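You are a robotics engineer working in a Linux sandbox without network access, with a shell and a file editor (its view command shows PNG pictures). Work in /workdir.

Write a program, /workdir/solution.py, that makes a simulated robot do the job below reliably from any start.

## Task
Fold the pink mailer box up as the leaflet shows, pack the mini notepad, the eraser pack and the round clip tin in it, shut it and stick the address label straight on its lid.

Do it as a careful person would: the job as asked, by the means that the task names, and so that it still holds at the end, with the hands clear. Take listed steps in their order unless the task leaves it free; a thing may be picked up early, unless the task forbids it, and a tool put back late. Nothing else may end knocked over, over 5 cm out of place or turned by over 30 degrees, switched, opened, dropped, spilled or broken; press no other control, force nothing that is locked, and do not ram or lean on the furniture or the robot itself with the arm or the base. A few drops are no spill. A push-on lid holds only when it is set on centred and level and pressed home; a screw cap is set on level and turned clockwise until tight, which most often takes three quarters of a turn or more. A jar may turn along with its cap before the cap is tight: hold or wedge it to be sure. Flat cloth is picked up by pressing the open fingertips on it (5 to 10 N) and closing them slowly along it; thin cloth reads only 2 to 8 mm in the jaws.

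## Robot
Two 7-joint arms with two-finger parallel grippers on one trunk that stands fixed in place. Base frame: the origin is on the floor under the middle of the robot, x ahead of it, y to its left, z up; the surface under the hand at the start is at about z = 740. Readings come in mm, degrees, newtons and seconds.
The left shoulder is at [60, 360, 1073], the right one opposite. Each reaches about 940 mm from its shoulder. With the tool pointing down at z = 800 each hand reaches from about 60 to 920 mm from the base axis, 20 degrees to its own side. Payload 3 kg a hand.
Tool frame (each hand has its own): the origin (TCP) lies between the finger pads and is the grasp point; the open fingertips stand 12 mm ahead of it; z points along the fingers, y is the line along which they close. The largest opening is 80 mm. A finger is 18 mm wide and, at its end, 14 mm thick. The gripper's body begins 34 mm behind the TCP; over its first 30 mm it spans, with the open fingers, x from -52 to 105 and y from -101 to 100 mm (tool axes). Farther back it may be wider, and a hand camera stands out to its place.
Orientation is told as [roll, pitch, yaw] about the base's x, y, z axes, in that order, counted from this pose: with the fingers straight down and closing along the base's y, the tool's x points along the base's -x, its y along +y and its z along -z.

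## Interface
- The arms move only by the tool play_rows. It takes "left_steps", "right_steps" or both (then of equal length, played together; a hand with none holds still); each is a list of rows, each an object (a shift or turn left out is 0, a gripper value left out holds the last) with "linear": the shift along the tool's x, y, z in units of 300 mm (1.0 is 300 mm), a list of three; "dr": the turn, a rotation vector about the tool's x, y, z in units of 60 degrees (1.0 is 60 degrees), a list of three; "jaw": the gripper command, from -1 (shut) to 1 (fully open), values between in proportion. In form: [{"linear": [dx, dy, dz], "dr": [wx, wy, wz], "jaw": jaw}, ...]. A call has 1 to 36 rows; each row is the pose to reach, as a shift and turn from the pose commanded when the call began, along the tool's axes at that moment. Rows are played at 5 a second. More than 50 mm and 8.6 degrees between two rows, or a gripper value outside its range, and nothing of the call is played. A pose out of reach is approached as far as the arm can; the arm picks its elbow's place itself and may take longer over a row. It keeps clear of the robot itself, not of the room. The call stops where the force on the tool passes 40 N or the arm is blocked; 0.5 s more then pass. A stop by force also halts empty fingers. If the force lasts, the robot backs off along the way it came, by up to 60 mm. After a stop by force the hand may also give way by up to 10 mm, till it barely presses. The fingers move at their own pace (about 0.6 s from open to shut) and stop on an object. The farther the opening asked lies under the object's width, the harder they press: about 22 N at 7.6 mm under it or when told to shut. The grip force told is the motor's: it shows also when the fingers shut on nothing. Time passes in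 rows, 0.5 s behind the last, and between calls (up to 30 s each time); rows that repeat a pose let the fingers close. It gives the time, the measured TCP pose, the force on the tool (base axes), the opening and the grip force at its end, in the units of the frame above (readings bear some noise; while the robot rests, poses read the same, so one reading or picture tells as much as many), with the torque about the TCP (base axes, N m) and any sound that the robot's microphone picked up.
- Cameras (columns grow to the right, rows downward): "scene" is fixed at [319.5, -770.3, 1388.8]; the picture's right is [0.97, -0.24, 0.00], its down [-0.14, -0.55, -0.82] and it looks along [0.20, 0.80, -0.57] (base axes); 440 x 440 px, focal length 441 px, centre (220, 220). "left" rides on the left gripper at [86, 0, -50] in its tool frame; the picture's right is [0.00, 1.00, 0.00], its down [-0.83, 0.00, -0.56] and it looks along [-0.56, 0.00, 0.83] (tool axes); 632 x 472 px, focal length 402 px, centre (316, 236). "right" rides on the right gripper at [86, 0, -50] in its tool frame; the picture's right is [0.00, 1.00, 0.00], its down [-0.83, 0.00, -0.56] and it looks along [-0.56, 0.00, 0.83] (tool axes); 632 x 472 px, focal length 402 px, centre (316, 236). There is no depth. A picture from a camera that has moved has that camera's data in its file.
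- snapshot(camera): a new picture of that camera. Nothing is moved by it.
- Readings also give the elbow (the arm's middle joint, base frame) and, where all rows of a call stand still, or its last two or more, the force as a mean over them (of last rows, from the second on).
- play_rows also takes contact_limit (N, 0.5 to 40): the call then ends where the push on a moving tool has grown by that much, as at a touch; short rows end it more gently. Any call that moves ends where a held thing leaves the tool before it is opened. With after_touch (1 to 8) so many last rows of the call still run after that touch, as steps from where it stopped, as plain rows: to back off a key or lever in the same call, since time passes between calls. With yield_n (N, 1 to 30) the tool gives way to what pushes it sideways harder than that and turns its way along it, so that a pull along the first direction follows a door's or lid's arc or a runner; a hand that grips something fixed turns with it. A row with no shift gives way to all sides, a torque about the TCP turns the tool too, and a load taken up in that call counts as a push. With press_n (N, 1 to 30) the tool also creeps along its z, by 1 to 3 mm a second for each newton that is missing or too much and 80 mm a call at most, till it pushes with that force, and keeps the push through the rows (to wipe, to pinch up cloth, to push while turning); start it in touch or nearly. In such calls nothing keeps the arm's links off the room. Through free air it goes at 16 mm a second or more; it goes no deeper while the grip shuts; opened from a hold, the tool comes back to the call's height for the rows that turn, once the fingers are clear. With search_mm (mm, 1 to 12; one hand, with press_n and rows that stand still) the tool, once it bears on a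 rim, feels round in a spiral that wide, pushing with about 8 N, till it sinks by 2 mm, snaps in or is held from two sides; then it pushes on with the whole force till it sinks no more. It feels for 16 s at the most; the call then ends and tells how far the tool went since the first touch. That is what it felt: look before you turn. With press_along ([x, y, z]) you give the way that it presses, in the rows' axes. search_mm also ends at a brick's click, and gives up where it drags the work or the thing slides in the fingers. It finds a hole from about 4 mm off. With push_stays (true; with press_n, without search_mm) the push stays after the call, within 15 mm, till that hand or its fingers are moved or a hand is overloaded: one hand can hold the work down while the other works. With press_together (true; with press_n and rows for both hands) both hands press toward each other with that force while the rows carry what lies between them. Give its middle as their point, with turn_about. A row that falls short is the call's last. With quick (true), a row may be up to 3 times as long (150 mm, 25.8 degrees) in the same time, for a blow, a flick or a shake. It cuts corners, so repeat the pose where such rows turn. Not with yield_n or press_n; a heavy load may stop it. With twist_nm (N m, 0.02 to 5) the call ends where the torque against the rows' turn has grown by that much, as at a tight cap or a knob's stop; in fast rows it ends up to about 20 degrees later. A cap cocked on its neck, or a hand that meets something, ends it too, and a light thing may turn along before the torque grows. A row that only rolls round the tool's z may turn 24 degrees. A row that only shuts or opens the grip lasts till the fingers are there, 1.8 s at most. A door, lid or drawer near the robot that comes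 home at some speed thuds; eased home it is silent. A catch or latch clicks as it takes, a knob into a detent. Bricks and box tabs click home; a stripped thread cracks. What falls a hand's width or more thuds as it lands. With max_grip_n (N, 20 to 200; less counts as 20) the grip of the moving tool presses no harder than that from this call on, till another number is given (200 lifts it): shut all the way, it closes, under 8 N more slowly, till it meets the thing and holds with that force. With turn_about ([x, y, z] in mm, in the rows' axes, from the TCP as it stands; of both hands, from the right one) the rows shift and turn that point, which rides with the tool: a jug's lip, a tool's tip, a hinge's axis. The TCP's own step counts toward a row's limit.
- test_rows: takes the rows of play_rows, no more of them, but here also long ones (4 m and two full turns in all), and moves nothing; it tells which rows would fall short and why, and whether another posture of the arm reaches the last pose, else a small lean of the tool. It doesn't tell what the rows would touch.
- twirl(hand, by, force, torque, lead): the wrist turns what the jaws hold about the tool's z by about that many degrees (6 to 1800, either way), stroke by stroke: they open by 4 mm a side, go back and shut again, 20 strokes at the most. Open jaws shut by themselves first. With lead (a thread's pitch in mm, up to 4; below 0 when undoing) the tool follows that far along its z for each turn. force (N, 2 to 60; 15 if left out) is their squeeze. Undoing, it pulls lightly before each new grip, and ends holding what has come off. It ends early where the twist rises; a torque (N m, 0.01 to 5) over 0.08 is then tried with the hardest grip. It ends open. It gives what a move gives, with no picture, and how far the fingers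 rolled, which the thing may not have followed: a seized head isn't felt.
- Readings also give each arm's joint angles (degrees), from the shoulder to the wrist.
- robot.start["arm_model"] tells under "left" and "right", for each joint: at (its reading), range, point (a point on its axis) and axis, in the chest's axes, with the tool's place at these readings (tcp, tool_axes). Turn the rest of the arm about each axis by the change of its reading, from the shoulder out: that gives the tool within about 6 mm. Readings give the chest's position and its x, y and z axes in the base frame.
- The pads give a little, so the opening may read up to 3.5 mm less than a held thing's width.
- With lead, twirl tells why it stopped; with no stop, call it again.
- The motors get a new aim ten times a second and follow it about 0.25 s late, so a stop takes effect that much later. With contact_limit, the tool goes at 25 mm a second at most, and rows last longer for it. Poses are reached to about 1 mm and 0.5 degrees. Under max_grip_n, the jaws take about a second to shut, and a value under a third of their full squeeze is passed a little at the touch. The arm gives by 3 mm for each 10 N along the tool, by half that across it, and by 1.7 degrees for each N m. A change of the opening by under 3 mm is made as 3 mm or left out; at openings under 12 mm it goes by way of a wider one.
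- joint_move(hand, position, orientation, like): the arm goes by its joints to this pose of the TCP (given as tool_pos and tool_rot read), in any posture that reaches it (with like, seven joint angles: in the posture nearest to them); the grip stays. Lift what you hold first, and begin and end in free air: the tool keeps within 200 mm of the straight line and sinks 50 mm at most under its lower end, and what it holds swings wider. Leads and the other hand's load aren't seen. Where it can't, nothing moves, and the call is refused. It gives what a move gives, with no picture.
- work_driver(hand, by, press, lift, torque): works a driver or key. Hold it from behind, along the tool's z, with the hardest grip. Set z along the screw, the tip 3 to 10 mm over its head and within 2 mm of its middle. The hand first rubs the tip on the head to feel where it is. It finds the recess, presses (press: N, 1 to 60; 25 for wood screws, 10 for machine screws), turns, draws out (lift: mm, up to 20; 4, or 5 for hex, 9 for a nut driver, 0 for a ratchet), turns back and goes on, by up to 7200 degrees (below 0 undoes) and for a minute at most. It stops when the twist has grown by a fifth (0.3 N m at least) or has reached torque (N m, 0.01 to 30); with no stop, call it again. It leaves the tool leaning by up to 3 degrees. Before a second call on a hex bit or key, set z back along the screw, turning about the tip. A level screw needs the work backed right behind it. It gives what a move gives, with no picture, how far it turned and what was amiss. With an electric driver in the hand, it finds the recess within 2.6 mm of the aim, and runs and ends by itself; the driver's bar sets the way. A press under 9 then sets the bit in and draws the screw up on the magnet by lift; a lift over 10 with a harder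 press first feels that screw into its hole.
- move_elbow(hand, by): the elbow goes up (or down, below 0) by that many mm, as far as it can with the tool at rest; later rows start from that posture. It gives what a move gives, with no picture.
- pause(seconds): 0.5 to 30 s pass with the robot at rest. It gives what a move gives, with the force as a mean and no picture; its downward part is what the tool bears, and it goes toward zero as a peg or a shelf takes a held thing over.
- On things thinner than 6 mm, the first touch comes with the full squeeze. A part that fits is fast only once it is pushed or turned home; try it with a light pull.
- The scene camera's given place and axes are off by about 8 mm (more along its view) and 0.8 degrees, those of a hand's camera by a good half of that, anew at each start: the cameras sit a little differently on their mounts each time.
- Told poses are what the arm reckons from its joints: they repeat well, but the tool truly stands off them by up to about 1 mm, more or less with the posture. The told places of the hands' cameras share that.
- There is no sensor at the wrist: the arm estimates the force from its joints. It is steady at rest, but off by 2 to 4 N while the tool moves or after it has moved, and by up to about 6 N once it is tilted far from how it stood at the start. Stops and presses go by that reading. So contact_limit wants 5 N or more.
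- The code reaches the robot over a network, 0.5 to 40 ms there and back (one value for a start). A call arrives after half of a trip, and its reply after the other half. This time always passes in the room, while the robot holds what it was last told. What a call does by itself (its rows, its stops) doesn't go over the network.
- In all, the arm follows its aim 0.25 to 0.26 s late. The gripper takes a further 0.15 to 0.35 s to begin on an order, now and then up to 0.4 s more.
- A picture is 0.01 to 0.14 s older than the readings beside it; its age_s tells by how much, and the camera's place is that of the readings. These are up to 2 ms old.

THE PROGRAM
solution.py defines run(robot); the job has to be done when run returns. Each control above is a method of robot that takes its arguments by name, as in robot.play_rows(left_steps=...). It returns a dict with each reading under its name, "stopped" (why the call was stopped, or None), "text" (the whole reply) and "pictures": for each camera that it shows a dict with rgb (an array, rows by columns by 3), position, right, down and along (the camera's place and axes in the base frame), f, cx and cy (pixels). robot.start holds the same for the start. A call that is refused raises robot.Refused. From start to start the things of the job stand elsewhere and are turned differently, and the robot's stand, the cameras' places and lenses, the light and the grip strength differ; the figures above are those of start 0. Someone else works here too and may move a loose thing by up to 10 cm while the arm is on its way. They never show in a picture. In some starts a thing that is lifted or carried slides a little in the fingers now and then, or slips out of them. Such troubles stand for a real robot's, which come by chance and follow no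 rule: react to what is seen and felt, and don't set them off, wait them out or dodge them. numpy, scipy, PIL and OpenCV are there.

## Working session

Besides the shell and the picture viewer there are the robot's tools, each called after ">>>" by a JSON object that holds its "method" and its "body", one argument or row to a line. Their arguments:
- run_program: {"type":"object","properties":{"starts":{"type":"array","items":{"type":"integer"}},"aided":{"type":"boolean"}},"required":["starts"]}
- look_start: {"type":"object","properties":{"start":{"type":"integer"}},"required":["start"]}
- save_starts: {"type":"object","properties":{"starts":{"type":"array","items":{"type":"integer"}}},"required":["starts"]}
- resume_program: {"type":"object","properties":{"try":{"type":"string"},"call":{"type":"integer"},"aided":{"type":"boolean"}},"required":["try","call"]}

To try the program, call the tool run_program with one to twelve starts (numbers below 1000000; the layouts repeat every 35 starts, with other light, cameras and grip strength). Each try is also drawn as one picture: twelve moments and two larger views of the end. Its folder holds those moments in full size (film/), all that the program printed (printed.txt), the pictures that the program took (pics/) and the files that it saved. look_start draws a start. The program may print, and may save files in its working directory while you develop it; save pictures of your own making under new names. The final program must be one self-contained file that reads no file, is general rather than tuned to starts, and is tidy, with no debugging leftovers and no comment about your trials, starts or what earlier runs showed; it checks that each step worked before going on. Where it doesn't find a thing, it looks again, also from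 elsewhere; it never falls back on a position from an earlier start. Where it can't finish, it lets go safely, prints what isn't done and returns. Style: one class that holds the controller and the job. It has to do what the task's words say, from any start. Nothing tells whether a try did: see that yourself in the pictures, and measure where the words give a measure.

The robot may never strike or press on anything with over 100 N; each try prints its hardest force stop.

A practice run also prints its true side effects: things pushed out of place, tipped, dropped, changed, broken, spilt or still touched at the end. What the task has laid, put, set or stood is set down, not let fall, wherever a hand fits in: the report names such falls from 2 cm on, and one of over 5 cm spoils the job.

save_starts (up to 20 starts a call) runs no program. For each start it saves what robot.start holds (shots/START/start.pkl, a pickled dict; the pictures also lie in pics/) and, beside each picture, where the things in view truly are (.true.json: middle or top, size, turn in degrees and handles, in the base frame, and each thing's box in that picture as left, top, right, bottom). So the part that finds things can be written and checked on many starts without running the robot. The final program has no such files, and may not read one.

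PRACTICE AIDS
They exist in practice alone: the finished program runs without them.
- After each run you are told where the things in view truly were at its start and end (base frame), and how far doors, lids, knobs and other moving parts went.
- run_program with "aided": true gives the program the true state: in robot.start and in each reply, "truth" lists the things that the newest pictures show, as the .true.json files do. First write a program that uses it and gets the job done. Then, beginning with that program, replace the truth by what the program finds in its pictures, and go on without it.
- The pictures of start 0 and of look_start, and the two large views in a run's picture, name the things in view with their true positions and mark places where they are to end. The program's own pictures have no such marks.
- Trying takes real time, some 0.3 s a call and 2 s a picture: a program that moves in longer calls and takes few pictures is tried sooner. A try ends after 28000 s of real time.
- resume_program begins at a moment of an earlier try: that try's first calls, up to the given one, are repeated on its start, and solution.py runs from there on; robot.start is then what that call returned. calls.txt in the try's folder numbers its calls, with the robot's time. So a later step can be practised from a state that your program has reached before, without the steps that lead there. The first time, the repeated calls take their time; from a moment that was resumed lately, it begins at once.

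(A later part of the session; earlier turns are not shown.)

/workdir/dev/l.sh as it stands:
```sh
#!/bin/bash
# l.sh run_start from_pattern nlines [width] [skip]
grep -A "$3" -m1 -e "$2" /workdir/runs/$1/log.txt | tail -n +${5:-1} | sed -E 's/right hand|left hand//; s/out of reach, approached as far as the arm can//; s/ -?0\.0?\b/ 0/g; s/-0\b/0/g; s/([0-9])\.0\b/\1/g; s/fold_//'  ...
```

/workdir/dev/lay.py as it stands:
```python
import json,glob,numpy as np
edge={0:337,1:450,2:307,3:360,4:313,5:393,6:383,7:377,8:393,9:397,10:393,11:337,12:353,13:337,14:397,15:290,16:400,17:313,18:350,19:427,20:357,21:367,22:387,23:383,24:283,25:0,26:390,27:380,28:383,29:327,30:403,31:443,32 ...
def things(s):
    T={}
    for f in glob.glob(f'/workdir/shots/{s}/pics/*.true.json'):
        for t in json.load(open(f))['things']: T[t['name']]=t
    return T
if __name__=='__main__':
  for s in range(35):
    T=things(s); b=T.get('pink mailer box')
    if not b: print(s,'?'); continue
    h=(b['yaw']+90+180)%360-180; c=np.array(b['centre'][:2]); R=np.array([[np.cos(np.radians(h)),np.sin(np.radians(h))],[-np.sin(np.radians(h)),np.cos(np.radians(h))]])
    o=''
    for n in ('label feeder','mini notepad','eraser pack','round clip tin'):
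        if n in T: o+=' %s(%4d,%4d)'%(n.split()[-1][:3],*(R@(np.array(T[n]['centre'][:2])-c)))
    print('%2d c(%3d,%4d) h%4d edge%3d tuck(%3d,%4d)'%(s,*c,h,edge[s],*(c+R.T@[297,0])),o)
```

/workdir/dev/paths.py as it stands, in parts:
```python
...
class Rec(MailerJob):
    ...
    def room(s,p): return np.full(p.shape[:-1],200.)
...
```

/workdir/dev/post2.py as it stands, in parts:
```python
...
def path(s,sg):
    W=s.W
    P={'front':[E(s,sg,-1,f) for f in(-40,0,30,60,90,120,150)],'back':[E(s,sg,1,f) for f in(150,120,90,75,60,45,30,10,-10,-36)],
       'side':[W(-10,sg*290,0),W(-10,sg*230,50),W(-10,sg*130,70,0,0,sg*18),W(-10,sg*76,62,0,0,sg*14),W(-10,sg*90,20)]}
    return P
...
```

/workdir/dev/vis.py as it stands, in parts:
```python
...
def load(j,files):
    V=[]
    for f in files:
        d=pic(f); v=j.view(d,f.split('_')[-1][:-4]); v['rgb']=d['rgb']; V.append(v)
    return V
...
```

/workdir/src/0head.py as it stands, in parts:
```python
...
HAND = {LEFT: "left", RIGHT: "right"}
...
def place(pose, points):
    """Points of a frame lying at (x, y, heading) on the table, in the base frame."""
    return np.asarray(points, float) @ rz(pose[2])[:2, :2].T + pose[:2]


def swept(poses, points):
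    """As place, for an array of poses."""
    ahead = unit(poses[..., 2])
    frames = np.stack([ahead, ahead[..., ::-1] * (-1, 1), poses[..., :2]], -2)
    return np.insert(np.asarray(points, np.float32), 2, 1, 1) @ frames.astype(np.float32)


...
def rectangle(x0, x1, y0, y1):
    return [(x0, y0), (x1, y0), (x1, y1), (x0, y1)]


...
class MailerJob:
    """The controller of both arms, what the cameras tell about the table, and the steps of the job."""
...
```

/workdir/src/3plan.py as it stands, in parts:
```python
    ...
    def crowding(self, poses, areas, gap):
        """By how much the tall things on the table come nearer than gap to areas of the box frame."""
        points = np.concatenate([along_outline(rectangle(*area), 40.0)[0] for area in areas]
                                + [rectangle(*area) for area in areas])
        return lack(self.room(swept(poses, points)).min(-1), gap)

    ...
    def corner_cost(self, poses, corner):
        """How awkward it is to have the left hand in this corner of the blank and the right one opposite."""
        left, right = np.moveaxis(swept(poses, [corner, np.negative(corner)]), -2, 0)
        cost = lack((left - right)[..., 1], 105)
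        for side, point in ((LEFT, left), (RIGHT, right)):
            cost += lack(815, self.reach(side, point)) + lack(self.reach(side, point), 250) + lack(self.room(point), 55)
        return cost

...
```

```bash
cd /workdir; grep -h "== end\|== step" runs/078_start0/log.txt | grep end | cut -c1-170; dev/l.sh 078_start0 "== step 11" 70 135 | tail -n +6 | head -32
```

```text
105 == end 1 box[432 -57 5.0]
137 == end 2 box[433 -56 5.0]
185 == end 3 f=69 b=25 box[433 -57 5.0]
226 == end 4 f=69 b=87 lbe=-20 box[434 -56 4.0]
352 == end 5 lfe=-21 rbe=-18 rfe=-20 box[539 -3.0 0]
418 == end 6 f=75 b=79 lbe=-20 lfe=-21 rfe=89 box[539 9.0 0]
447 == end 7 f=75 b=74 lbe=-20 lfe=-21 rfe=89 box[539 8.0 0]
626 == end 8 lbe=-20 lfe=-21 rfe=90 rw=90 rr=80 riw=100 box[540 15.0 -1.0]
682 == end 9 f=90 b=88 lfe=88 rbe=90 rfe=90 rw=90 rr=89 riw=92 box[540 16.0 -1.0]
710 == end 10 f=90 b=89 lfe=83 rbe=90 rw=90 rr=89 riw=92 box[541 16.0 -2.0]
807 == end 11 lbe=84 lfe=88 rbe=90 rw=90 rr=88 riw=92 box[539 15.0 -2.0]
851 == end 12 
878 == end 13 lbe=84 lfe=88 rbe=90 rw=90 rr=88 riw=92 box[540 16.0 -2.0] not[2.9 32 11.0 0 0]
913 == end 14 lbe=84 lfe=88 rbe=90 rw=90 rr=88 riw=92 box[543 11.0 -1.0] not[2.4 33 11.0 0 0] era[25 -25 11.0 89 0]
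941 == end 15 lbe=84 lfe=88 rbe=90 rw=90 rr=88 riw=92 box[543 11.0 -1.0] not[2.4 33 11.0 0 0] era[25 -25 11.0 89 0] tin[-19.5 -30 11.0 -66 0]
1036 == end 16 t=65 lbe=82 lfe=88 lwg=98 rbe=90 rw=90 rr=88 riw=92 rwg=104 box[545 12.0 -1.0] not[0.4 36 11.0 -1.0 0] era[24 -24 11.0 88 0] tin[-23 -27 11.0 -68 0]
1086 == end 17 b=91 l=89 t=91 lbe=82 lfe=87 lwg=98 rfe=90 rw=90 rr=88 riw=92 rwg=103 box[526 17.0 9.0] not[-0.5 36 11.0 0 0] era[25 -23 11.0 89 0] tin[-23 -28 11.0 -67 0]
1124 == end 18 f=88 l=91 t=88 lbe=82 lfe=87 lwg=98 rfe=90 rw=90 rr=88 riw=92 rwg=103 box[515 13.0 8.0] lab[-16.8 -18.8 70 0 2.0]
725 #353 straighten_walls:1115 l[-100 69 50 0 05 15.2] F[-1 0 -1] w0 s65 j-75 f=90 b=91 lbe=85 lfe=83 rbe=90 rw=90 rr=89 riw=92 box[541
728 #354 straighten_walls:1117 l[-66 69 51 03 03 15.2] F[-2 2 -2] w0 s66 j-75 f=91 lbe=85 lfe=83 rbe=90 rw=90 rr=89 riw=92 box[541 16 -
729 #355 straighten_walls:1118 l[-81 200 120 0 0 15.3] F[-1 1 -1] w0 s66 j-89 f=91 b=91 lfe=83 rbe=90 rw=90 rr=89 riw=92 box[541 16 -2]
731 #356 side_wall:1132 l[-11.5 291 61 03 0 09] F[0 2 -3] w62 s73 j-78 f=91 b=91 rbe=90 rw=90 rr=89 riw=92 box[541 16 -2]
732 #357 touch_table:984 l[-11.4 291 9.1 03 0 09] F[0 1 -1] w62 s73 j-71 f=91 b=91 rbe=90 rw=90 rr=89 riw=92 box[541 16 -2]
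735 #358 touch_table:985 l[-11.6 290 06 03 0 08] F[0 1 -1] w62 s73 j-70 f=91 b=91 rbe=90 rw=90 rr=89 riw=92 box[541 16 -2] row 10 (): t
736 #359 side_wall:1134 l[-9.6 291 1 03 0 -1.3] F[-1 0 -2] w62 s74 j-70 f=91 b=91 rbe=90 rw=90 rr=89 riw=92 box[541 16 -2]
737 #360 side_wall:1135 l[-9.5 289 1.4 0 0 -1.3] F[-1 0 -2] w62 s73 j-70 f=91 b=91 rbe=90 rw=90 rr=89 riw=92 box[541 16 -2] row 4 (): t
738 #361 side_wall:1136 l[-10.1 283 06 03 0 08] F[-1 2 -1] w62 s73 j-70 f=91 b=91 rbe=90 rw=90 rr=89 riw=92 box[541 16 -2]
743 #362 side_wall:1142 l[-10 262 45 0 04 0] F[0 1 -2] w62 s72 j-75 f=91 b=91 rbe=90 rw=90 rr=89 riw=92 box[541 16 -2]
746 #363 side_wall:1144 l[-10.7 216 56 0 04 0] F[0 0 -3] w62 s71 j-76 f=91 lfe=83 rbe=90 rw=90 rr=89 riw=92 box[541 16 -2]
748 #364 side_wall:1145 l[-11.2 197 78 0 03 7.9] F[0 1 -3] w62 s68 j-79 lfe=83 rbe=90 rw=90 rr=89 riw=92 box[541 16 -2]
752 #365 side_wall:1146 l[-10.8 92 71 0 03 17.8] F[-1 2 0] w62 s63 j-75 lbe=85 lfe=83 rbe=90 rw=90 rr=89 riw=92 box[541 16 -2]
755 #366 side_wall:1148 l[-10.9 76 62 0 0 14.2] F[0 2 -2] w48 s64 j-74 f=91 lbe=85 lfe=83 rbe=90 rw=90 rr=89 riw=92 box[541 16 -2]
756 #367 let_go:316 r[-19.5 215 117 08 0 0] F[-2 2 -1] w79 s-27 j68 f=91 b=91 lbe=85 lfe=83 rr=88 box[541 15 -2]
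760 #368 side_wall:1153 l[-11.8 73 31 0 0 0] F[-1 1 -2] w44 s70 j-73 f=91 b=91 lbe=85 lfe=86 box[541 15 -2]
762 #369 side_wall:1154 l[-11.3 80 30 0 0 0] F[-1 0 -2] w30 s71 j-73 f=91 b=91 lbe=85 lfe=89 box[540 14 -2]
763 #370 side_wall:1155 l[-10.9 86 31 0 0 0] F[-1 -1 -2] w18 s71 j-73 f=91 b=91 lbe=85 lfe=89 box[540 14 -2]
765 #371 latch:1160 l[-10.9 89 31 0 0 0] F[-1 0 -2] w3 s71 j-73 f=91 b=91 lbe=84 lfe=90 box[540 15 -2]
768 #372 latch:1164 l[-10.9 89 31 0 0 0] F[-1 -1 -2] w12 s71 j-73 f=91 b=91 lbe=84 lfe=89 box[540 15 -2]
770 #373 latch:1166 l[-11.2 89 21 0 0 0] F[0 0 -1] w12 s71 j-72 f=91 b=91 lbe=84 lfe=89 rr=88 box[540 15 -2]
771 #374 latch:1166 l[-11.2 89 17.9 0 0 0] F[1 1 0] w12 s71 j-71 f=91 b=91 lbe=84 lfe=89 rr=88 box[540 15 -2]
772 #375 latch:1166 l[-10.4 89 17.1 0 0 0] F[1 1 5] w12 s70 j-71 f=91 b=91 lbe=84 lfe=89 rr=88 box[540 15 -2]
774 #376 latch:1169 l[-11.3 90 31 0 0 0] F[-1 2 -4] w12 s71 j-73 f=91 b=91 lbe=84 lfe=88 box[540 15 -2]
776 #377 latch:1164 l[-11.3 90 31 0 0 0] F[-1 2 -4] w7 s71 j-73 f=91 b=91 lbe=84 lfe=88 box[540 15 -2]
778 #378 latch:1166 l[-11.1 90 21 0 0 0] F[-1 1 -1] w7 s71 j-72 f=91 b=91 lbe=84 lfe=88 rr=88 box[540 15 -2]
779 #379 latch:1166 l[-11.1 89 17.3 0 0 0] F[0 1 -1] w7 s71 j-71 f=91 b=91 lbe=84 lfe=88 rr=88 box[540 15 -2]
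781 #380 latch:1166 l[-10.5 90 16.7 0 0 0] F[0 1 4] w7 s71 j-71 f=91 b=91 lbe=84 lfe=88 rr=88 box[540 15 -2]
782 #381 latch:1169 l[-12 89 31 0 0 0] F[-1 1 -4] w7 s71 j-73 f=91 b=91 lbe=84 lfe=88 box[539 15 -2]
784 #382 latch:1164 l[-11.9 89 31 0 0 0] F[-1 1 -4] w7 s71 j-73 f=91 b=91 lbe=84 lfe=88 box[539 15 -2]
786 #383 latch:1166 l[-11 89 21 0 0 0] F[0 2 -3] w7 s71 j-72 f=91 b=91 lbe=84 lfe=88 rr=88 box[539 15 -2]
788 #384 latch:1166 l[-11.2 90 17.2 0 0 0] F[0 3 -2] w7 s71 j-71 f=91 b=91 lbe=84 lfe=88 rr=88 box[539 15 -2]
```

```bash
cd /workdir; f() { sed -E 's/ (f|b|lbe|lfe|rbe|rfe)=-?[0-9]+//g; s/ s-?[0-9]+ j-?[0-9]+//; s/ box\[[^]]*\]?//' ; }; sed -i 's/s\/ -?0\\.0?\\b\/ 0\/g; /s\/ -?0\\.0\\b\/ 0\/g; /' dev/l.sh; dev/l.sh 078_start0 "== step 8" 60 190 | grep -v straighten | f | cut -c1-110 | sed -n '3,36p'; echo; dev/l.sh 078_start32 "== step 11" 60 220 | grep -v straighten | f | sed -E 's/ (rw|rr|riw)=[0-9]+//g' | cut -c1-110 | sed -n '3,26p'
```

```text
452 #227 set_swivel:367 r[-25 185 275 -60 -4.7 8.9] F[0 0 0] w80
467 #233 side_wall:1132 r[-9.9 290 60 0 0 0.7] F[-1 2 1] w62
469 #234 touch_table:984 r[-10.2 290 9.1 0 0 0.7] F[-1 2 2] w62
471 #235 touch_table:985 r[-10.2 290 1.1 0 0 0.7] F[0 2 0] w62 row 9 (): the force on the tool changed by as m
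472 #236 side_wall:1134 r[-9.7 291 1.6 0 0 -1.2] F[-1 1 0] w62
474 #237 side_wall:1135 r[-9.3 282 1.7 0 0 -1.2] F[0 2 1] w62 row 10 (): the force on the tool changed by as m
476 #238 side_wall:1136 r[-10.2 281 1.6 0.4 0.3 -1.2] F[2 -7 2] w60
480 #239 side_wall:1142 r[-10 260 49 0 0.3 0] F[0 -10 7] w60 rr=11 riw=34
484 #240 side_wall:1144 r[-10.8 209 56 0 0.4 0.3] F[-2 -1 0] w62 rr=10 riw=87
486 #241 side_wall:1145 r[-10.2 193 79 0.4 0.3 8.1] F[0 0 0] w62 rw=19 rr=9 riw=80
490 #242 side_wall:1146 r[-10.4 88 72 0.3 0.4 18.2] F[0 3 -1] w62 rw=9
492 #243 side_wall:1148 r[-10.2 74 64 0.4 0 15.5] F[-2 -8 3] w48 rw=9
494 #244 let_go:316 l[-24 200 112 0 0 0] F[-1 2 -2] w76 rw=9 riw=43
498 #245 side_wall:1153 r[-10.7 69 32 0.4 0.3 0.3] F[-2 1 1] w44 rw=9 riw=43
500 #246 side_wall:1154 r[-11 77 32 0.4 0.3 0.3] F[-1 2 -1] w30 rw=9 riw=43
501 #247 side_wall:1155 r[-10.7 82 32 0.4 0.3 0.3] F[-1 2 0] w18 rw=9 riw=43
503 #248 latch:1160 r[-10.3 85 32 0.4 0.3 0.3] F[-1 2 0] w3 rw=9 riw=43
505 #249 latch:1164 r[-10.3 85 32 0.4 0.3 0.3] F[-1 2 0] w12 rw=9 riw=43
507 #250 latch:1166 r[-10.2 85 22 0.4 0.3 0] F[-1 0 0] w12 rw=9 riw=43
509 #251 latch:1166 r[-10.3 85 17.6 0.4 0.3 0] F[-2 1 0] w12 rw=9 riw=43
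510 #252 latch:1166 r[-10 85 16.9 0.4 0.4 0.3] F[-1 1 3] w12 rw=9 riw=43
512 #253 latch:1169 r[-10.9 85 32 0.4 0.3 0.3] F[-2 2 0] w12 rw=9 riw=43
514 #254 latch:1164 r[-10.9 85 32 0.4 0.3 0.3] F[-2 2 0] w7 rw=9 riw=43
516 #255 latch:1166 r[-10.8 85 22 0.4 0.3 0.3] F[-2 2 1] w7 rw=9 riw=43
517 #256 latch:1166 r[-10.9 85 18.1 0.4 0.3 0.3] F[-1 2 0] w7 rw=9 riw=43
518 #257 latch:1166 r[-10.3 86 16.5 0.4 0.4 0] F[-1 2 4] w7 rw=9 riw=43
520 #258 latch:1169 r[-11.1 86 32 0.4 0.3 0.3] F[-1 2 0] w7 rw=9 riw=43
522 #259 latch:1164 r[-11.1 86 32 0.4 0.3 0.3] F[-1 2 0] w7 rw=9 riw=43
524 #260 latch:1166 r[-10.9 86 22 0.4 0.3 0.3] F[-1 2 0] w7 rw=9 riw=43
525 #261 latch:1166 r[-11 85 17.8 0.4 0.3 0.3] F[-1 3 0] w7 rw=9 riw=43
527 #262 latch:1166 r[-10 85 16.3 0.4 0.4 0.3] F[1 3 4] w7 rw=9 riw=43
528 #263 latch:1169 r[-10.6 85 32 0.4 0.3 0.3] F[-1 1 0] w7 rw=9 riw=43
530 #264 latch:1164 r[-10.5 85 32 0.4 0.3 0.3] F[-1 1 0] w7 rw=9 riw=43
532 #265 latch:1166 r[-10.5 85 21 0.4 0.3 0.3] F[-1 3 0] w7 rw=9 riw=43

551 #256 set_swivel:367 l[-25 186 276 -60 -5.2 9.3] F[1 -2 0] w80 l=3
567 #262 side_wall:1132 l[-10.2 290 61 0 0 -1.1] F[2 -4 2] w62
568 #263 touch_table:984 l[-9.7 291 9.7 0 0 -1.1] F[0 -2 2] w62
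571 #264 touch_table:985 l[-10.2 290 1.1 0 0 0.8] F[1 -3 0] w62 row 10 (): the force on the tool changed by as
572 #265 side_wall:1134 l[-9.7 291 1.6 0 0 0.9] F[0 -4 0] w62
574 #266 side_wall:1135 l[-9.7 284 1.2 0 0 0.9] F[1 0 1] w62 row 8 (): the force on the tool changed by as muc
575 #267 side_wall:1136 l[-10.1 282 1.5 0.4 0 -1.5] F[3 4 2] w61
580 #268 side_wall:1142 l[-9.6 262 49 0 0 0] F[2 6 3] w60 lr=15 liw=29
584 #269 side_wall:1144 l[-10.1 213 57 0 0 0] F[2 -1 3] w61 lr=12 liw=81
585 #270 side_wall:1145 l[-10.6 196 79 0 0 8] F[1 -1 0] w61 lw=20 lr=11 liw=73
589 #271 side_wall:1146 l[-10.2 90 72 0 0.3 18] F[4 -3 2] w62 lw=75 lr=12 liw=88
592 #272 side_wall:1148 l[-10.3 75 63 0 0 14.2] F[0 2 2] w48 lw=88 lr=11 liw=95
593 #273 let_go:316 r[-25 214 119 0.6 0 0] F[-1 0 -1] w80 l=4 lw=86 lr=10 liw=97
597 #274 side_wall:1153 l[-10.4 73 32 0.3 0 0.3] F[1 -3 0] w44 l=4 lw=88 lr=10 liw=130
599 #275 side_wall:1154 l[-10.2 80 32 0.3 0 0.3] F[0 -4 -2] w29 l=4 lw=90 lr=12 liw=140
602 #277 side_wall:1155 l[-9.8 86 32 0 0 0] F[0 -3 0] w18 l=4 lw=90 lr=37 liw=129
602 #277 side_wall:1155 l[-9.8 86 32 0 0 0] F[0 -3 0] w18 l=4 lw=90 lr=37 liw=129 row 4 (): the held thing lef
604 #278 latch:1160 l[-10 90 31 0 0 0] F[0 -3 -1] w9 l=4 lw=90 lr=57 liw=122
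606 #279 latch:1164 l[-10 89 31 0 0 0] F[0 -4 -1] w12 l=4 lw=90 lr=53 liw=122
608 #280 latch:1166 l[-9.3 90 29 0 0.5 0.3] F[-2 -2 17] w12 l=4 lw=90 lr=57 liw=118
609 #281 latch:1166 l[-9.1 91 28 0 0.6 0.4] F[-3 -1 23] w13 l=4 lw=90 lr=70 liw=106t1
610 #282 latch:1166 l[-8.8 91 28 0.3 0.7 0.3] F[-5 -1 29] w13 l=4 lw=90 lr=70 liw=106t1
613 #284 latch:1169 l[-10.1 90 31 0 0 0] F[1 -1 -2] w12 l=4 lw=90 lr=61 liw=115t1
613 #284 latch:1169 l[-10.1 90 31 0 0 0] F[1 -1 -2] w12 l=4 lw=90 lr=61 liw=115t1 row 6 (): the held thing lef
```

```bash
cd /workdir; f() { sed -E 's/ (f|b|lbe|lfe|rbe|rfe)=-?[0-9]+//g; s/ s-?[0-9]+ j-?[0-9]+//; s/ box\[[^]]*\]?//' ; }; dev/l.sh 078_start0 "#238 " 5 200 | sed -E 's/.*w[0-9]+ s/s/'; dev/l.sh 078_start0 "#265 " 60 220 | grep -v straighten | grep "side_wall:11[34]\|latch\|fit" | f | cut -c1-110 | sed -n '4,24p'; echo; dev/l.sh 078_start32 "#284 " 60 220 | grep -v "straighten\|touch" | f | sed -E 's/ (rw|rr|riw|l)=[0-9]+//g' | cut -c1-120 | sed -n '3,40p' | awk '/latch|fit|side_wall:11(42|48|53)/'
```

```text
s72 j-70 f=90 b=88 lbe=-20 lfe=-21 box[539 8 0]
s70 j-75 f=90 b=88 lbe=-20 lfe=-21 rr=11 riw=34 box[539 8 0]
s70 j-76 f=90 b=88 lbe=-20 lfe=-21 rr=10 riw=87 box[539 8 0]
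s66 j-78 f=90 lbe=-20 lfe=-21 rw=19 rr=9 riw=80 box[539 8 0]
s62 j-75 lbe=-20 lfe=-21 rbe=86 rfe=89 rw=9 box[539 8 0]
s63 j-73 f=90 lbe=-20 lfe=-21 rbe=86 rfe=89 rw=9 box[539 8 0]
537 #268 latch:1169 r[-10.7 85 31 0.4 0.3 0.3] F[-1 3 0] w7 rw=9 riw=43
539 #269 latch:1170 r[-10.7 85 31 0.4 0.3 0.3] F[-1 3 0] w24 rw=9 riw=43
540 #270 latch:1171 r[-10.5 80 32 0.4 0.3 0.3] F[-1 1 1] w41 rw=9 riw=43
542 #271 latch:1172 r[-20 196 170 0.5 0 0.4] F[0 2 0] w41 riw=43
545 fit riw=43
569 #285 side_wall:1132 r[-9.6 292 60 0 0 -1.3] F[-1 1 1] w62 riw=43
574 #288 side_wall:1134 r[-10.4 291 1.7 0 0 -1] F[0 2 2] w62 riw=34
576 #289 side_wall:1135 r[-10 281 2.1 0 0 0.8] F[-3 0 1] w62 riw=40 row 11 (): the force on the tool changed b
577 #290 side_wall:1136 r[-9.8 279 2.7 0 0 0.3] F[-2 -5 5] w61 riw=42
582 #291 side_wall:1142 r[-10.2 255 45 0 0.3 0.9] F[-1 2 1] w62 rr=2 riw=50
586 #292 side_wall:1144 r[-10.2 209 55 0 0.3 0.8] F[-1 0 2] w62 rw=16 rr=8 riw=80
587 #293 side_wall:1145 r[-10.2 194 76 0 0 6.9] F[-1 1 0] w62 rw=30 rr=6 riw=68
591 #294 side_wall:1146 r[-10 89 68 0 0 17.2] F[-1 1 1] w62 rw=90 rr=9 riw=84
594 #295 side_wall:1148 r[-8.9 78 61 0 0.6 15.5] F[-3 -13 8] w48 rw=90 rr=10 riw=96
605 #300 latch:1160 r[-8.9 87 29 0 0.5 0.8] F[2 1 7] w9 rw=90 rr=55 riw=124
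607 #301 latch:1164 r[-9.1 87 30 0 0.4 0.7] F[-2 2 3] w13 rw=90 rr=50 riw=123
609 #302 latch:1166 r[-8.6 87 28 0 0.8 -1] F[-6 -1 29] w14 rw=90 rr=71 riw=104t1
610 #303 latch:1166 r[-8.4 87 28 0 0.8 -1] F[-9 -2 38] w14 rw=90 rr=71 riw=104t1
612 #304 latch:1169 r[-8.6 87 28 0 0.5 -1.1] F[-1 0 7] w14 rw=90 rr=71 riw=104
614 #305 latch:1164 r[-8.7 87 28 0 0.3 0.9] F[0 0 7] w9 rw=90 rr=68 riw=112
616 #306 latch:1166 r[-8.6 87 27 0 0.5 -1.1] F[-6 -1 26] w9 rw=90 rr=81 riw=100 heard: click, click

615 #285 latch:1164 l[-10.1 90 30 0 0 0] F[1 -1 -2] w9 lw=90 lr=62 liw=118
617 #286 latch:1166 l[-9.7 90 29 0 0.4 0] F[-5 -1 15] w9 lw=90 lr=62 liw=117
618 #287 latch:1166 l[-9.7 91 28 0.3 0.6 0.3] F[-6 1 23] w9 lw=90 lr=74 liw=106
620 #288 latch:1166 l[-9.4 90 27 0.3 0.6 0.3] F[-8 1 28] w10 lw=90 lr=80 liw=100 heard: click, click
621 #289 latch:1169 l[-10.6 90 31 0 0 0] F[0 -2 -2] w9 lw=90 lr=80 liw=100
623 #290 latch:1170 l[-10.6 90 31 0 0 0] F[0 -2 -1] w24 lw=90 lr=79 liw=100
625 #291 latch:1171 l[-10.6 84 31 0.3 0 0] F[2 -3 0] w40 lw=90 lr=79 liw=100
627 #292 latch:1172 l[-21 200 170 0 0 0] F[0 -2 0] w40 lw=90 lr=79 liw=100
630 fit lw=90 lr=79
669 #315 side_wall:1142 l[-9.6 246 46 0.3 0 0] F[1 -1 0] w62 lw=90 lr=79
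681 #319 side_wall:1148 l[-9.6 76 62 0 0.3 14.3] F[3 -1 -1] w48 lw=90 lr=79 liw=100
686 #321 side_wall:1153 l[-8.9 74 31 0 0 0] F[-2 -3 -1] w44 lw=90 lr=79 liw=100
690 #324 latch:1160 l[-9.9 90 31 0 0 0] F[0 -4 -1] w9 lw=90 lr=79 liw=101
692 #325 latch:1164 l[-10 90 31 0 0 0] F[0 -4 -1] w12 lw=90 lr=78 liw=101
694 #326 latch:1166 l[-9.5 90 27 0 0.5 0.3] F[-3 -3 14] w12 lw=90 lr=78 liw=101
696 #327 latch:1166 l[-9.1 89 26 0 0.6 0.3] F[-3 -4 20] w12 lw=90 lr=86 liw=94
697 #328 latch:1166 l[-8.9 89 26 0 0.7 0.3] F[-5 -4 25] w12 lw=90 lr=90 liw=91
699 #329 latch:1169 l[-9.4 90 31 0 0 0] F[0 -4 -2] w12 lw=90 lr=88 liw=91
701 #330 latch:1164 l[-9.4 90 31 0 0 0] F[0 -3 -2] w9 lw=90 lr=88 liw=92
703 #331 latch:1166 l[-9.1 90 30 0 0.4 0] F[-6 -2 20] w9 lw=90 lr=88 liw=92
705 #332 latch:1166 l[-8.2 89 26 0 0.4 0] F[-4 1 20] w10 lw=90 lr=90 liw=91
```

```bash
cd /workdir; f() { sed -E 's/ (lbe|lfe|rbe|rfe)=-?[0-9]+//g; s/ j-?[0-9]+//g; s/: the force on the tool.*//' ; }; grep -B5 -A1 -m1 "crease_front_wall:1056" runs/078_start0/log.txt | f | cut -c1-150; echo; grep -n "slide\|touch\|fit\|route" runs/078_start24/log.txt | f | sed -E 's/-?0\.0\b/0/g; s/([0-9])\.0\b/\1/g'| cut -d: -f2- | cut -c1-170 | sed -n '24,60p'
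```

```text
278 #150 hold_left_wall:1044 l[-0 195 5.9 -90 -0 18.0] F[-2.0 1.0 1.0] w66 s-3 f=69 b=83 box[514 -8.0 4.0]
280 #151 hold_left_wall:1044 l[-0 195 5.4 -90 -0 18.0] F[-8.0 1.0 24] w66 s-3 f=69 b=83 box[514 -8.0 4.0]
284 #152 crease_front_wall:1053 r[-120 26 50 -0 -9.8 12.3] F[-1.0 1.0 0] w0 s-6 f=69 b=83 box[514 -8.0 4.0]
288 #153 crease_front_wall:1054 r[-30 26 52 -0 -10.3 12.0] F[-0 1.0 1.0] w0 s-4 f=126 b=83 box[515 -8.0 4.0]
290 #154 crease_front_wall:1055 r[-17.6 26 42 -0 -10.4 12.0] F[-6.0 3.0 7.0] w0 s-4 f=140 b=83 box[516 -8.0 4.0]
295 #155 crease_front_wall:1056 r[-5.3 25 33 -0 -11.1 11.5] F[-3.0 2.0 7.0] w0 s-3 f=150 b=83 box[521 -8.0 5.0] row 20 (left hand)
296 #157 back_off:1318 l[1.8 196 5.9 -89 -0.3 17.9] F[0 2.0 3.0] w80 s-3 f=150 b=83 box[521 -8.0 5.0]

100 fit box[512 -71 96]
102 #48 slide_blank:811 l[77 156 12.8 -90 0 0] F[-3 0 2] w0 s-6 r[-77 157 12.6 90 -0 0] F[-0 1 -0] w0 s1 box[512 -71 96]
102 #49 touch_table:984 l[76 156 8.6 -90 0 0] F[-2 0 1] w0 s-6 box[512 -71 96]
105 #50 touch_table:985 l[76 155 0.3 -90 0 0] F[-1 0 2] w0 s-6 box[512 -71 96] row 10 (left hand)
106 #51 touch_table:984 r[-76 156 8.4 90 0 0] F[0 -0 -2] w0 s1 box[512 -71 96]
108 #52 touch_table:985 r[-76 156 0.5 90 -0 0] F[0 -0 -2] w0 s1 box[512 -71 96] row 9 (right hand)
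109 #53 slide_blank:814 l[76 156 1.5 -90 0 0] F[-2 1 1] w0 s-6 r[-75 155 1.5 90 0 0] F[1 -1 -3] w0 s1 box[512 -71 96]
110 #54 slide_blank:815 l[72 153 1.3 -90 0 0] F[-2 -0 1] w0 s-6 r[-72 153 1.1 90 0 0] F[0 0 -3] w0 s1 box[512 -71 96]
114 #55 slide:774 l[139 96 1.7 -120 0 0] F[-3 0 2] w0 s-8 r[-139 96 1.5 120 -0 -0] F[-0 2 -2] w0 s5 box[512 -70 67]
116 #56 slide_blank:817 l[76 156 1.2 -90 0 0] F[-2 -0 1] w0 s-7 r[-76 156 1.4 90 -0 0] F[-0 2 -2] w0 s5 box[512 -70 67]
117 #57 touch_table:985 l[76 156 0 -90 0 0] F[-2 -0 2] w0 s-7 box[512 -70 67] row 4 (left hand)
118 #58 touch_table:985 r[-76 155 0.5 90 -0 0] F[0 0 -1] w0 s5 box[512 -70 67] row 3 (right hand)
119 #59 slide_blank:814 l[76 156 1.2 -90 0 0] F[-2 0 1] w0 s-7 r[-76 156 1.4 90 -0 0] F[0 1 -2] w0 s5 box[512 -70 67]
120 #60 slide_blank:815 l[73 153 1.5 -90 0 0] F[-1 0 0] w0 s-7 r[-73 153 1.1 90 -0 -0] F[1 -1 -2] w0 s5 box[512 -70 67]
124 #61 slide:774 l[160 138 1.2 -120 -0.3 -0] F[-2 0 1] w0 s-10 r[-119 54 1 120 0 -0] F[1 -0 -2] w0 s6 box[483 -34 37]
125 #62 slide_blank:817 l[76 156 1.6 -90 -0 -0] F[-1 1 0] w0 s-10 r[-76 156 1.1 90 -0 -0] F[0 2 -2] w0 s5 box[483 -34 37]
127 #63 touch_table:985 l[76 156 0.3 -90 -0 -0] F[-1 1 1] w0 s-10 box[483 -34 37] row 4 (left hand)
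128 #64 touch_table:985 r[-76 156 0.4 90 -0 -0] F[0 1 -2] w0 s5 box[483 -34 37] row 4 (right hand)
129 #65 slide_blank:814 l[76 156 1.3 -90 -0 -0] F[-1 1 0] w0 s-10 r[-76 156 1.5 90 -0 -0] F[0 0 -2] w0 s5 box[483 -34 37]
130 #66 slide_blank:815 l[73 153 1.4 -90 -0 -0] F[-1 2 -0] w0 s-10 r[-72 153 1.2 90 -0 -0] F[1 -2 -1] w0 s6 box[483 -34 37]
134 #67 slide:774 l[90 137 1.5 -115 0 -0] F[-2 -1 2] w0 s-14 r[-171 79 1.5 115 -0.3 -0] F[-0 0 -2] w0 s2 box[436 -34 12]
135 #68 slide_blank:817 l[76 156 1.5 -90 0 -0] F[-2 -0 1] w0 s-14 r[-76 156 1.8 90 -0.3 -0] F[0 2 -2] w0 s2 box[436 -34 12]
136 #69 slide_blank:818 l[76 156 12.5 -90 0 -0] F[0 1 2] w0 s-14 r[-77 156 11.7 90 -0 -0] F[0 0 -3] w0 s3 box[436 -34 12]
138 #70 slide_blank:819 l[77 157 140 -90 0 -0] F[-1 2 1] w0 s-7 r[-76 155 140 90 -0.3 0] F[-0 -0 -2] w0 s-8 box[436 -34 12]
144 fit box[436 -34 12]
144 route f[386 -34 7]6 b[386 -34 7]1 f[566 -46 12]19 r[566 -46 12]1 l[536 -10 -3]4 c[536 -10 -3]1
168 #82 slide_blank:808 l[72 162 140 0 0 0] F[-1 -0 0] w0 s-0 r[-73 162 141 0 0 0] F[-1 1 -1] w0 s5 box[436 -34 12]
168 fit box[436 -34 12]
170 #85 slide_blank:811 l[73 162 26 0 0.5 0] F[-0 1 -1] w0 s-2 r[-72 163 28 0.4 0.5 -0.6] F[1 1 -3] w10 s-4 box[436 -34 12] row 5 (right hand)
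180 fit box[436 -34 12]
180 route f[386 -34 7]6 b[386 -34 7]1 f[566 -46 12]19 r[566 -46 12]1 l[536 -10 -3]4 c[536 -10 -3]1
186 #94 slide_blank:808 l[72 163 140 0 -0 -0.3] F[-2 1 1] w0 s-0 r[-72 163 140 0 0 -0] F[-0 0 -2] w0 s5 box[436 -34 12]
186 fit box[436 -34 12]
188 #97 slide_blank:811 l[72 162 27 0 0.3 0] F[0 -0 1] w0 s-2 r[-71 163 29 0.5 0 -0.8] F[-2 -2 -3] w1 s-3 box[436 -34 12] row 5 (right hand)
195 fit box[436 -34 12]
195 route f[386 -34 7]6 b[386 -34 7]1 f[566 -46 12]19 r[566 -46 12]1 l[536 -10 -3]4 c[536 -10 -3]1
200 #105 slide_blank:808 l[72 161 140 -0 -0 0] F[-2 1 1] w0 s-1 r[-73 162 140 0 0.3 0] F[0 -1 -0] w0 s4 box[436 -34 12]
```

```bash
cd /workdir; cat > dev/st.py <<'E'
from vis import *
import zlib
def state(run,k):
    j=MailerJob(FakeRobot); j.__dict__.update(pickle.loads(zlib.decompress(pickle.load(open(f'/workdir/runs/{run}/states.pkl','rb'))[k]))); return j
E
cat > /tmp/a.py <<'E'
import sys; sys.path.insert(0,'/workdir/dev')
from st import *
j=state('078_start24',1)
for y in range(-240,-460,-20): print(y,j.room(np.array([[x,y] for x in range(300,540,20)],float)).round().astype(int))
print(place((422,-365,40),rectangle(-60,60,-59,59)))
E
python /tmp/a.py
```

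```text
-240 [118 106  94  81  69  62  60  62  69  79  92 106]
-260 [103  90  78  67  53  43  40  43  51  64  78  92]
-280 [88 74 63 50 39 25 20 25 35 49 64 78]
-300 [ 74  60  46  35  22  11 -15   7  21  35  50  67]
-320 [ 60  46  32  18   7 -21 -64 -34   7  22  39  56]
-340 [  49   32   18    5  -34  -75 -106  -75  -21   11   28   42]
-360 [  43   25    5  -42  -85 -117 -154 -106  -54  -15   14   32]
-380 [  35   16  -15  -67 -124 -168 -188 -138  -96  -45    7   25]
-400 [  35   18    5  -60 -120 -180 -191 -148  -91  -34   10   27]
-420 [  25    7  -34  -75 -128 -151 -148 -106  -67  -15   16   35]
-440 [ 29  14 -15 -62 -95 -91 -96 -64 -21   7  21  38]
[[ 414.  -448.8]
 [ 505.9 -371.6]
 [ 430.  -281.2]
 [ 338.1 -358.4]]
```

```bash
cd /workdir; cat > /tmp/a.py <<'E'
import sys; sys.path.insert(0,'/workdir/dev')
from st import *
j=state('078_start24',1); way=np.linspace((436,-34,12),(386,-34,7),6)
for x,y in rectangle(-1,1,-1,1):
    print(x,y,j.corner_cost(way,(70*x,155*y)))
    for side in HAND:
        for yaw in (-90,0,90):
            hands=np.c_[swept(way,[(70*x*side,155*y*side)])[:,0],way[:,2]+side*yaw]
            if y>0: print('   ',side,yaw,j.crowding(hands,[(-31,31,-102,102),(-110,54,-25,25)],5))
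cv2.imwrite('view/a.png',cv2.resize(np.clip(j.clutter[::-1,::-1]*3+60*(j.clutter[::-1,::-1]>0),0,255),None,fx=1.5,fy=1.5))
E
python /tmp/a.py
```

```text
-1 -1 [437.3 436.  434.6 433.1 431.5 429.8]
1 -1 [379.1 382.6 386.  389.3 392.5 395.6]
1 1 [0. 0. 0. 0. 0. 0.]
    1 -90 [0. 0. 0. 0. 0. 0.]
    1 0 [0. 0. 0. 0. 0. 0.]
    1 90 [0. 0. 0. 0. 0. 0.]
    -1 -90 [38.5 20.  35.   0.   0.   0. ]
    -1 0 [0. 0. 0. 0. 0. 0.]
    -1 90 [0. 0. 0. 0. 0. 0.]
-1 1 [0. 0. 0. 0. 0. 0.]
    1 -90 [0. 0. 0. 0. 0. 0.]
    1 0 [0. 0. 0. 0. 0. 0.]
    1 90 [0. 0. 0. 0. 0. 0.]
    -1 -90 [0. 0. 0. 0. 0. 0.]
    -1 0 [0. 0. 0. 0. 0. 0.]
    -1 90 [0. 0. 0. 0. 0. 0.][ WARN:0@0.394] global loadsave.cpp:1063 imwrite_ Unsupported depth image for selected encoder is fallbacked to CV_8U.
```

View /workdir/view/a.png

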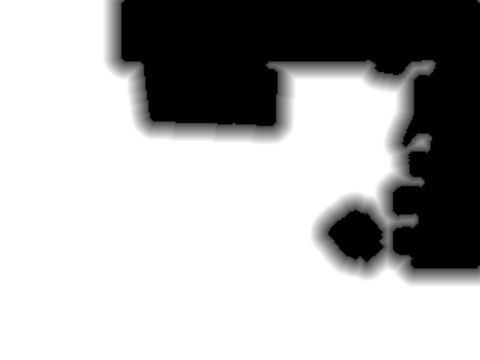

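```bash
cd /workdir; f() { sed -E 's/ (lbe|lfe|rbe|rfe|rw|lw|rr|lr|riw|liw|lwg|rwg)=-?[0-9]+//g; s/ j-?[0-9]+//g; s/: the force on the tool.*//; s/ (not|era|tin)\[[^]]*\]//g; s/-?0\.0\b/0/g; s/([0-9])\.0\b/\1/g; s/^[0-9]+ //; s/-0\b/0/g' ; }; grep -A40 "== step 17" runs/078_start0/log.txt | f | grep -v swivel | cut -c1-150 | tail -n +4; grep -A40 "== step 17" runs/078_start32/log.txt | f | grep  "shut_lid\|stick" | cut -c1-150 | tail -n +3 | grep -v "F\[[-012 ]*\] w[0-9]* s-*[0-9]*$"
```

```text
#532 press_ridge:1204 r[-5.5 89 91 90 0.4 75] F[1 4 -3] w60 s-1 f=91 b=90 t=65 box[545 12 -1]
#533 press_ridge:1204 r[-5.2 89 81 90 0 75] F[2 2 -2] w60 s-1 f=91 b=90 t=65 box[545 12 -1]
#534 press_ridge:1204 r[-4.8 88 80 90 0 76] F[1 1 16] w60 s-1 f=91 b=90 t=65 box[545 12 -1]
#535 shut_lid:1239 l[36 9.9 225 -90 0.3 0] F[-1 0 -3] w60 s-2 f=91 b=90 t=65 box[545 12 -1]
#536 shut_lid:1240 l[27 10.2 160 -90 0 0] F[0 1 2] w40 s-3 f=91 b=90 l=8 t=113 box[545 12 -1]
#537 shut_lid:1241 l[-2.5 9.4 85 -90 -1.5 0] F[-5 4 12] w78 s-3 f=91 b=89 l=59 t=115 box[545 12 -1]
#538 shut_lid:1242 l[-51 10.7 78 -90 0.4 0.3] F[2 1 1] w78 s-3 f=88 l=82 t=96 box[526 18 9]
#539 shut_lid:1243 l[-52 10.5 72 -90 0.6 0] F[0 1 0] w80 s-3 f=88 l=89 t=91 box[526 18 9]
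#540 shut_lid:1244 l[-52 10.6 139 -90 0.4 0.3] F[0 0 -2] w80 s-3 f=88 b=91 l=89 t=91 box[526 18 9]
#541 let_go:316 r[0.3 199 132 91 0 75] F[2 3 -2] w60 s2 f=88 b=91 l=89 t=91 box[526 17 9]
#542 shut_lid:1246 r[1.3 260 250 0 0 10.1] F[0 1 -2] w60 s0 f=88 b=91 l=89 t=91 box[526 17 9]
#543 measure:1306 l[-23 184 274 -60 -4.7 9.2] F[-1 1 -1] w80 s0 r[-25 185 275 -60 -5.2 8.8] F[0 1 -1] w80 s0 l=89 box[526 17 9] lab[39 -383 75 -23 0]
fit b=91 l=89 t=91 box[526 17 9] lab[39 -383 75 -23 0]
== end 17 b=91 l=89 t=91 box[526 17 9] lab[39 -383 75 -23 0]
== step 18 stick the label on
#547 stick_label:1260 r[-15.1 361 199 23 0 0.3] F[1 2 0] w80 s0 b=91 l=89 t=91 box[526 17 9] lab[39 -383 75 -23 0]
#549 stick_label:1263 r[-13.7 360 81 -49 -16.3 -55] F[1 2 1] w24 s1 l=89 box[526 17 9] lab[39 -383 75 -23 0]
#550 stick_label:1264 r[13.9 372 78 -50 -16.4 -55] F[0 0 -1] w24 s2 l=89 box[526 17 9] lab[39 -383 75 -23 0]
#551 stick_label:1265 r[15.1 372 86 -49 -17.1 -55] F[-2 -1 21] w1 s2 l=89 box[526 17 9] lab[43 -383 84 -23 0]
#552 stick_label:1266 r[32 379 124 -50 -16.6 -55] F[0 1 -1] w0 s2 l=89 box[526 17 9] lab[52 -388 103 -23 44]
#553 stick_label:1267 r[37 381 175 -50 -16.7 -55] F[1 1 0] w0 s1 b=91 l=89 box[526 17 9] lab[55 -388 152 -23 49]
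#554 stick_label:1268 l[40 260 220 -90 0 30] F[0 1 -2] w80 s-1 l=89 box[526 17 9] lab[55 -388 152 -23 49]
#555 stick_label:1269 r[-12 20 185 -72 -37 -44] F[0 1 0] w0 s-6 f=88 b=91 l=89 t=91 box[526 17 9] lab[7.9 -20 162 0 49]
#556 stick_label:1270 r[-13.7 20 135 -73 -37 -43] F[0 1 1] w0 s-6 f=88 b=91 l=89 t=91 box[526 17 9] lab[5.9 -20 112 0 49]
#557 stick_label:1271 r[-26 19.8 85 -73 -37 -44] F[2 0 1] w0 s-7 f=88 b=91 l=89 t=90 box[525 17 9] lab[3.9 -19.9 82 0 0]
#558 stick_label:1272 r[-26 19.8 85 -73 -37 -44] F[1 1 0] w7 s-7 f=88 b=91 l=91 t=88 box[523 16 9] lab[3 -19.7 81 0 2]
#559 stick_label:1273 r[-50 19.6 90 -73 -37 -44] F[2 2 -1] w6 s-7 f=88 b=91 l=91 t=88 box[515 13 8] lab[-8.6 -18 83 0 16]
#560 stick_label:1274 r[-80 20 140 -73 -37 -44] F[2 3 0] w6 s-6 f=88 b=91 l=91 t=88 box[515 13 8] lab[-16.8 -18.8 70 0 2]
#561 measure:1306 l[-25 185 275 -60 -4.8 8.8] F[-1 1 -2] w80 s2 r[-26 185 275 -60 -5.1 9.1] F[-1 2 0] w80 s0 f=88 b=91 l=91 t=88 box[515 13 8] lab[-16
fit f=88 l=91 t=88 box[515 13 8] lab[-16.8 -18.8 70 0 2]
== end 18 f=88 l=91 t=88 box[515 13 8] lab[-16.8 -18.8 70 0 2]
#478 shut_lid:1240 l[27 9.8 161 -90 0 0] F[0 -2 3] w40 s-5 f=90 b=90 l=9 t=112 box[557 -4 -14]
#479 shut_lid:1241 l[-2.9 9.5 84 -90 -1.4 0] F[-2 0 15] w80 s-4 f=90 l=59 t=114 box[557 -4 -14]
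#480 shut_lid:1242 l[-52 10 77 -90 0.3 0] F[3 -3 2] w80 s-4 f=89 l=84 t=95 box[551 -1 -11]
#481 shut_lid:1243 l[-52 9.8 72 -90 0.4 0] F[1 -4 5] w80 s-4 f=89 l=90 t=90 box[551 -1 -11]
#482 shut_lid:1244 l[-53 10 138 -90 0 0] F[1 -2 -2] w80 s-3 f=89 b=91 l=90 t=90 box[551 -1 -11]
#484 shut_lid:1246 r[0.3 261 249 0 0 10.1] F[-1 -1 -1] w60 s0 f=89 b=91 l=90 t=90 box[550 -2 -11]
== step 18 stick the label on
#489 stick_label:1260 r[11.8 407 200 -44 0.3 0] F[-2 -2 1] w80 s-2 f=89 b=91 l=90 t=90 lab[55 -365 75 44 0]
#491 stick_label:1263 r[15.8 405 82 28 4.3 57] F[0 1 0] w24 s11 f=89 b=91 l=90 t=90 lab[55 -365 75 44 0]
#492 stick_label:1264 r[38 385 78 28 4.2 57] F[-1 1 -1] w24 s11 f=89 b=91 l=90 t=90 lab[55 -365 75 44 0]
#493 stick_label:1265 r[39 385 87 28 3.7 58] F[-3 -2 23] w0 s10 f=89 b=91 l=90 t=90 lab[57 -363 84 45 0]
#494 stick_label:1266 r[51 371 123 28 4.3 57] F[0 3 0] w0 s8 f=89 b=91 l=90 t=90 lab[66 -353 102 45 43]
#495 stick_label:1267 r[55 367 175 28 4.3 57] F[0 1 -1] w0 s6 f=89 b=91 l=90 t=90 lab[67 -351 152 45 49]
#496 stick_label:1268 l[40 260 220 -90 0.3 30] F[-1 -3 2] w80 s-1 b=91 l=90 t=90 lab[67 -352 152 45 49]
#497 stick_label:1269 r[-12.5 19.9 185 73 -37 44] F[-2 -1 0] w0 s12 f=89 b=91 l=90 t=90 lab[8.5 -17.7 162 0 48]
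#498 stick_label:1270 r[-12.7 19.6 136 73 -37 44] F[-1 0 2] w0 s19 f=89 b=91 l=90 t=90 lab[8.3 -16.7 112 0 49]
#499 stick_label:1271 r[-26 19.9 85 73 -37 44] F[-1 1 0] w0 s55 f=89 b=91 l=90 t=90 lab[4.4 -17.5 81 0 1]
#500 stick_label:1272 r[-26 19.9 85 73 -37 44] F[-1 1 1] w6 s55 f=89 b=91 l=91 t=89 lab[1.5 -18.1 81 0 17]
#501 stick_label:1273 r[-50 19.5 90 73 -37 44] F[-2 -1 -1] w7 s74 f=89 b=91 l=91 t=89 lab[0.7 -17.5 70 0 2]
#502 stick_label:1274 r[-80 19.4 140 73 -37 44] F[-2 1 -1] w7 s71 f=89 b=91 l=91 t=89 lab[0.7 -17.5 70 0 2]
```

```bash
cd /workdir; ls runs/078_start0/pics | grep png | tail -8 | tr '\n' ' '; ls runs/078_start0/pics | wc -l; tail -12 runs/078_start0/calls.txt | cut -c1-100; sed -n '/def label/,/def dragtest/p' dev/job1.py | cut -c1-220 | head -40
```

```text
574_right.png 575_scene.png 596_left.png 597_right.png 598_scene.png 600_right.png 614_left.png 615_right.png 158
552 1102.5 s play_rows
553 1104.4 s play_rows
554 1106.1 s play_rows
555 1109.7 s play_rows
556 1111.4 s play_rows
557 1115.9 s play_rows
558 1117.9 s play_rows
559 1120.2 s play_rows
560 1121.5 s play_rows
561 1124.5 s play_rows
562 1124.5 s snapshot
563 1124.6 s snapshot
```

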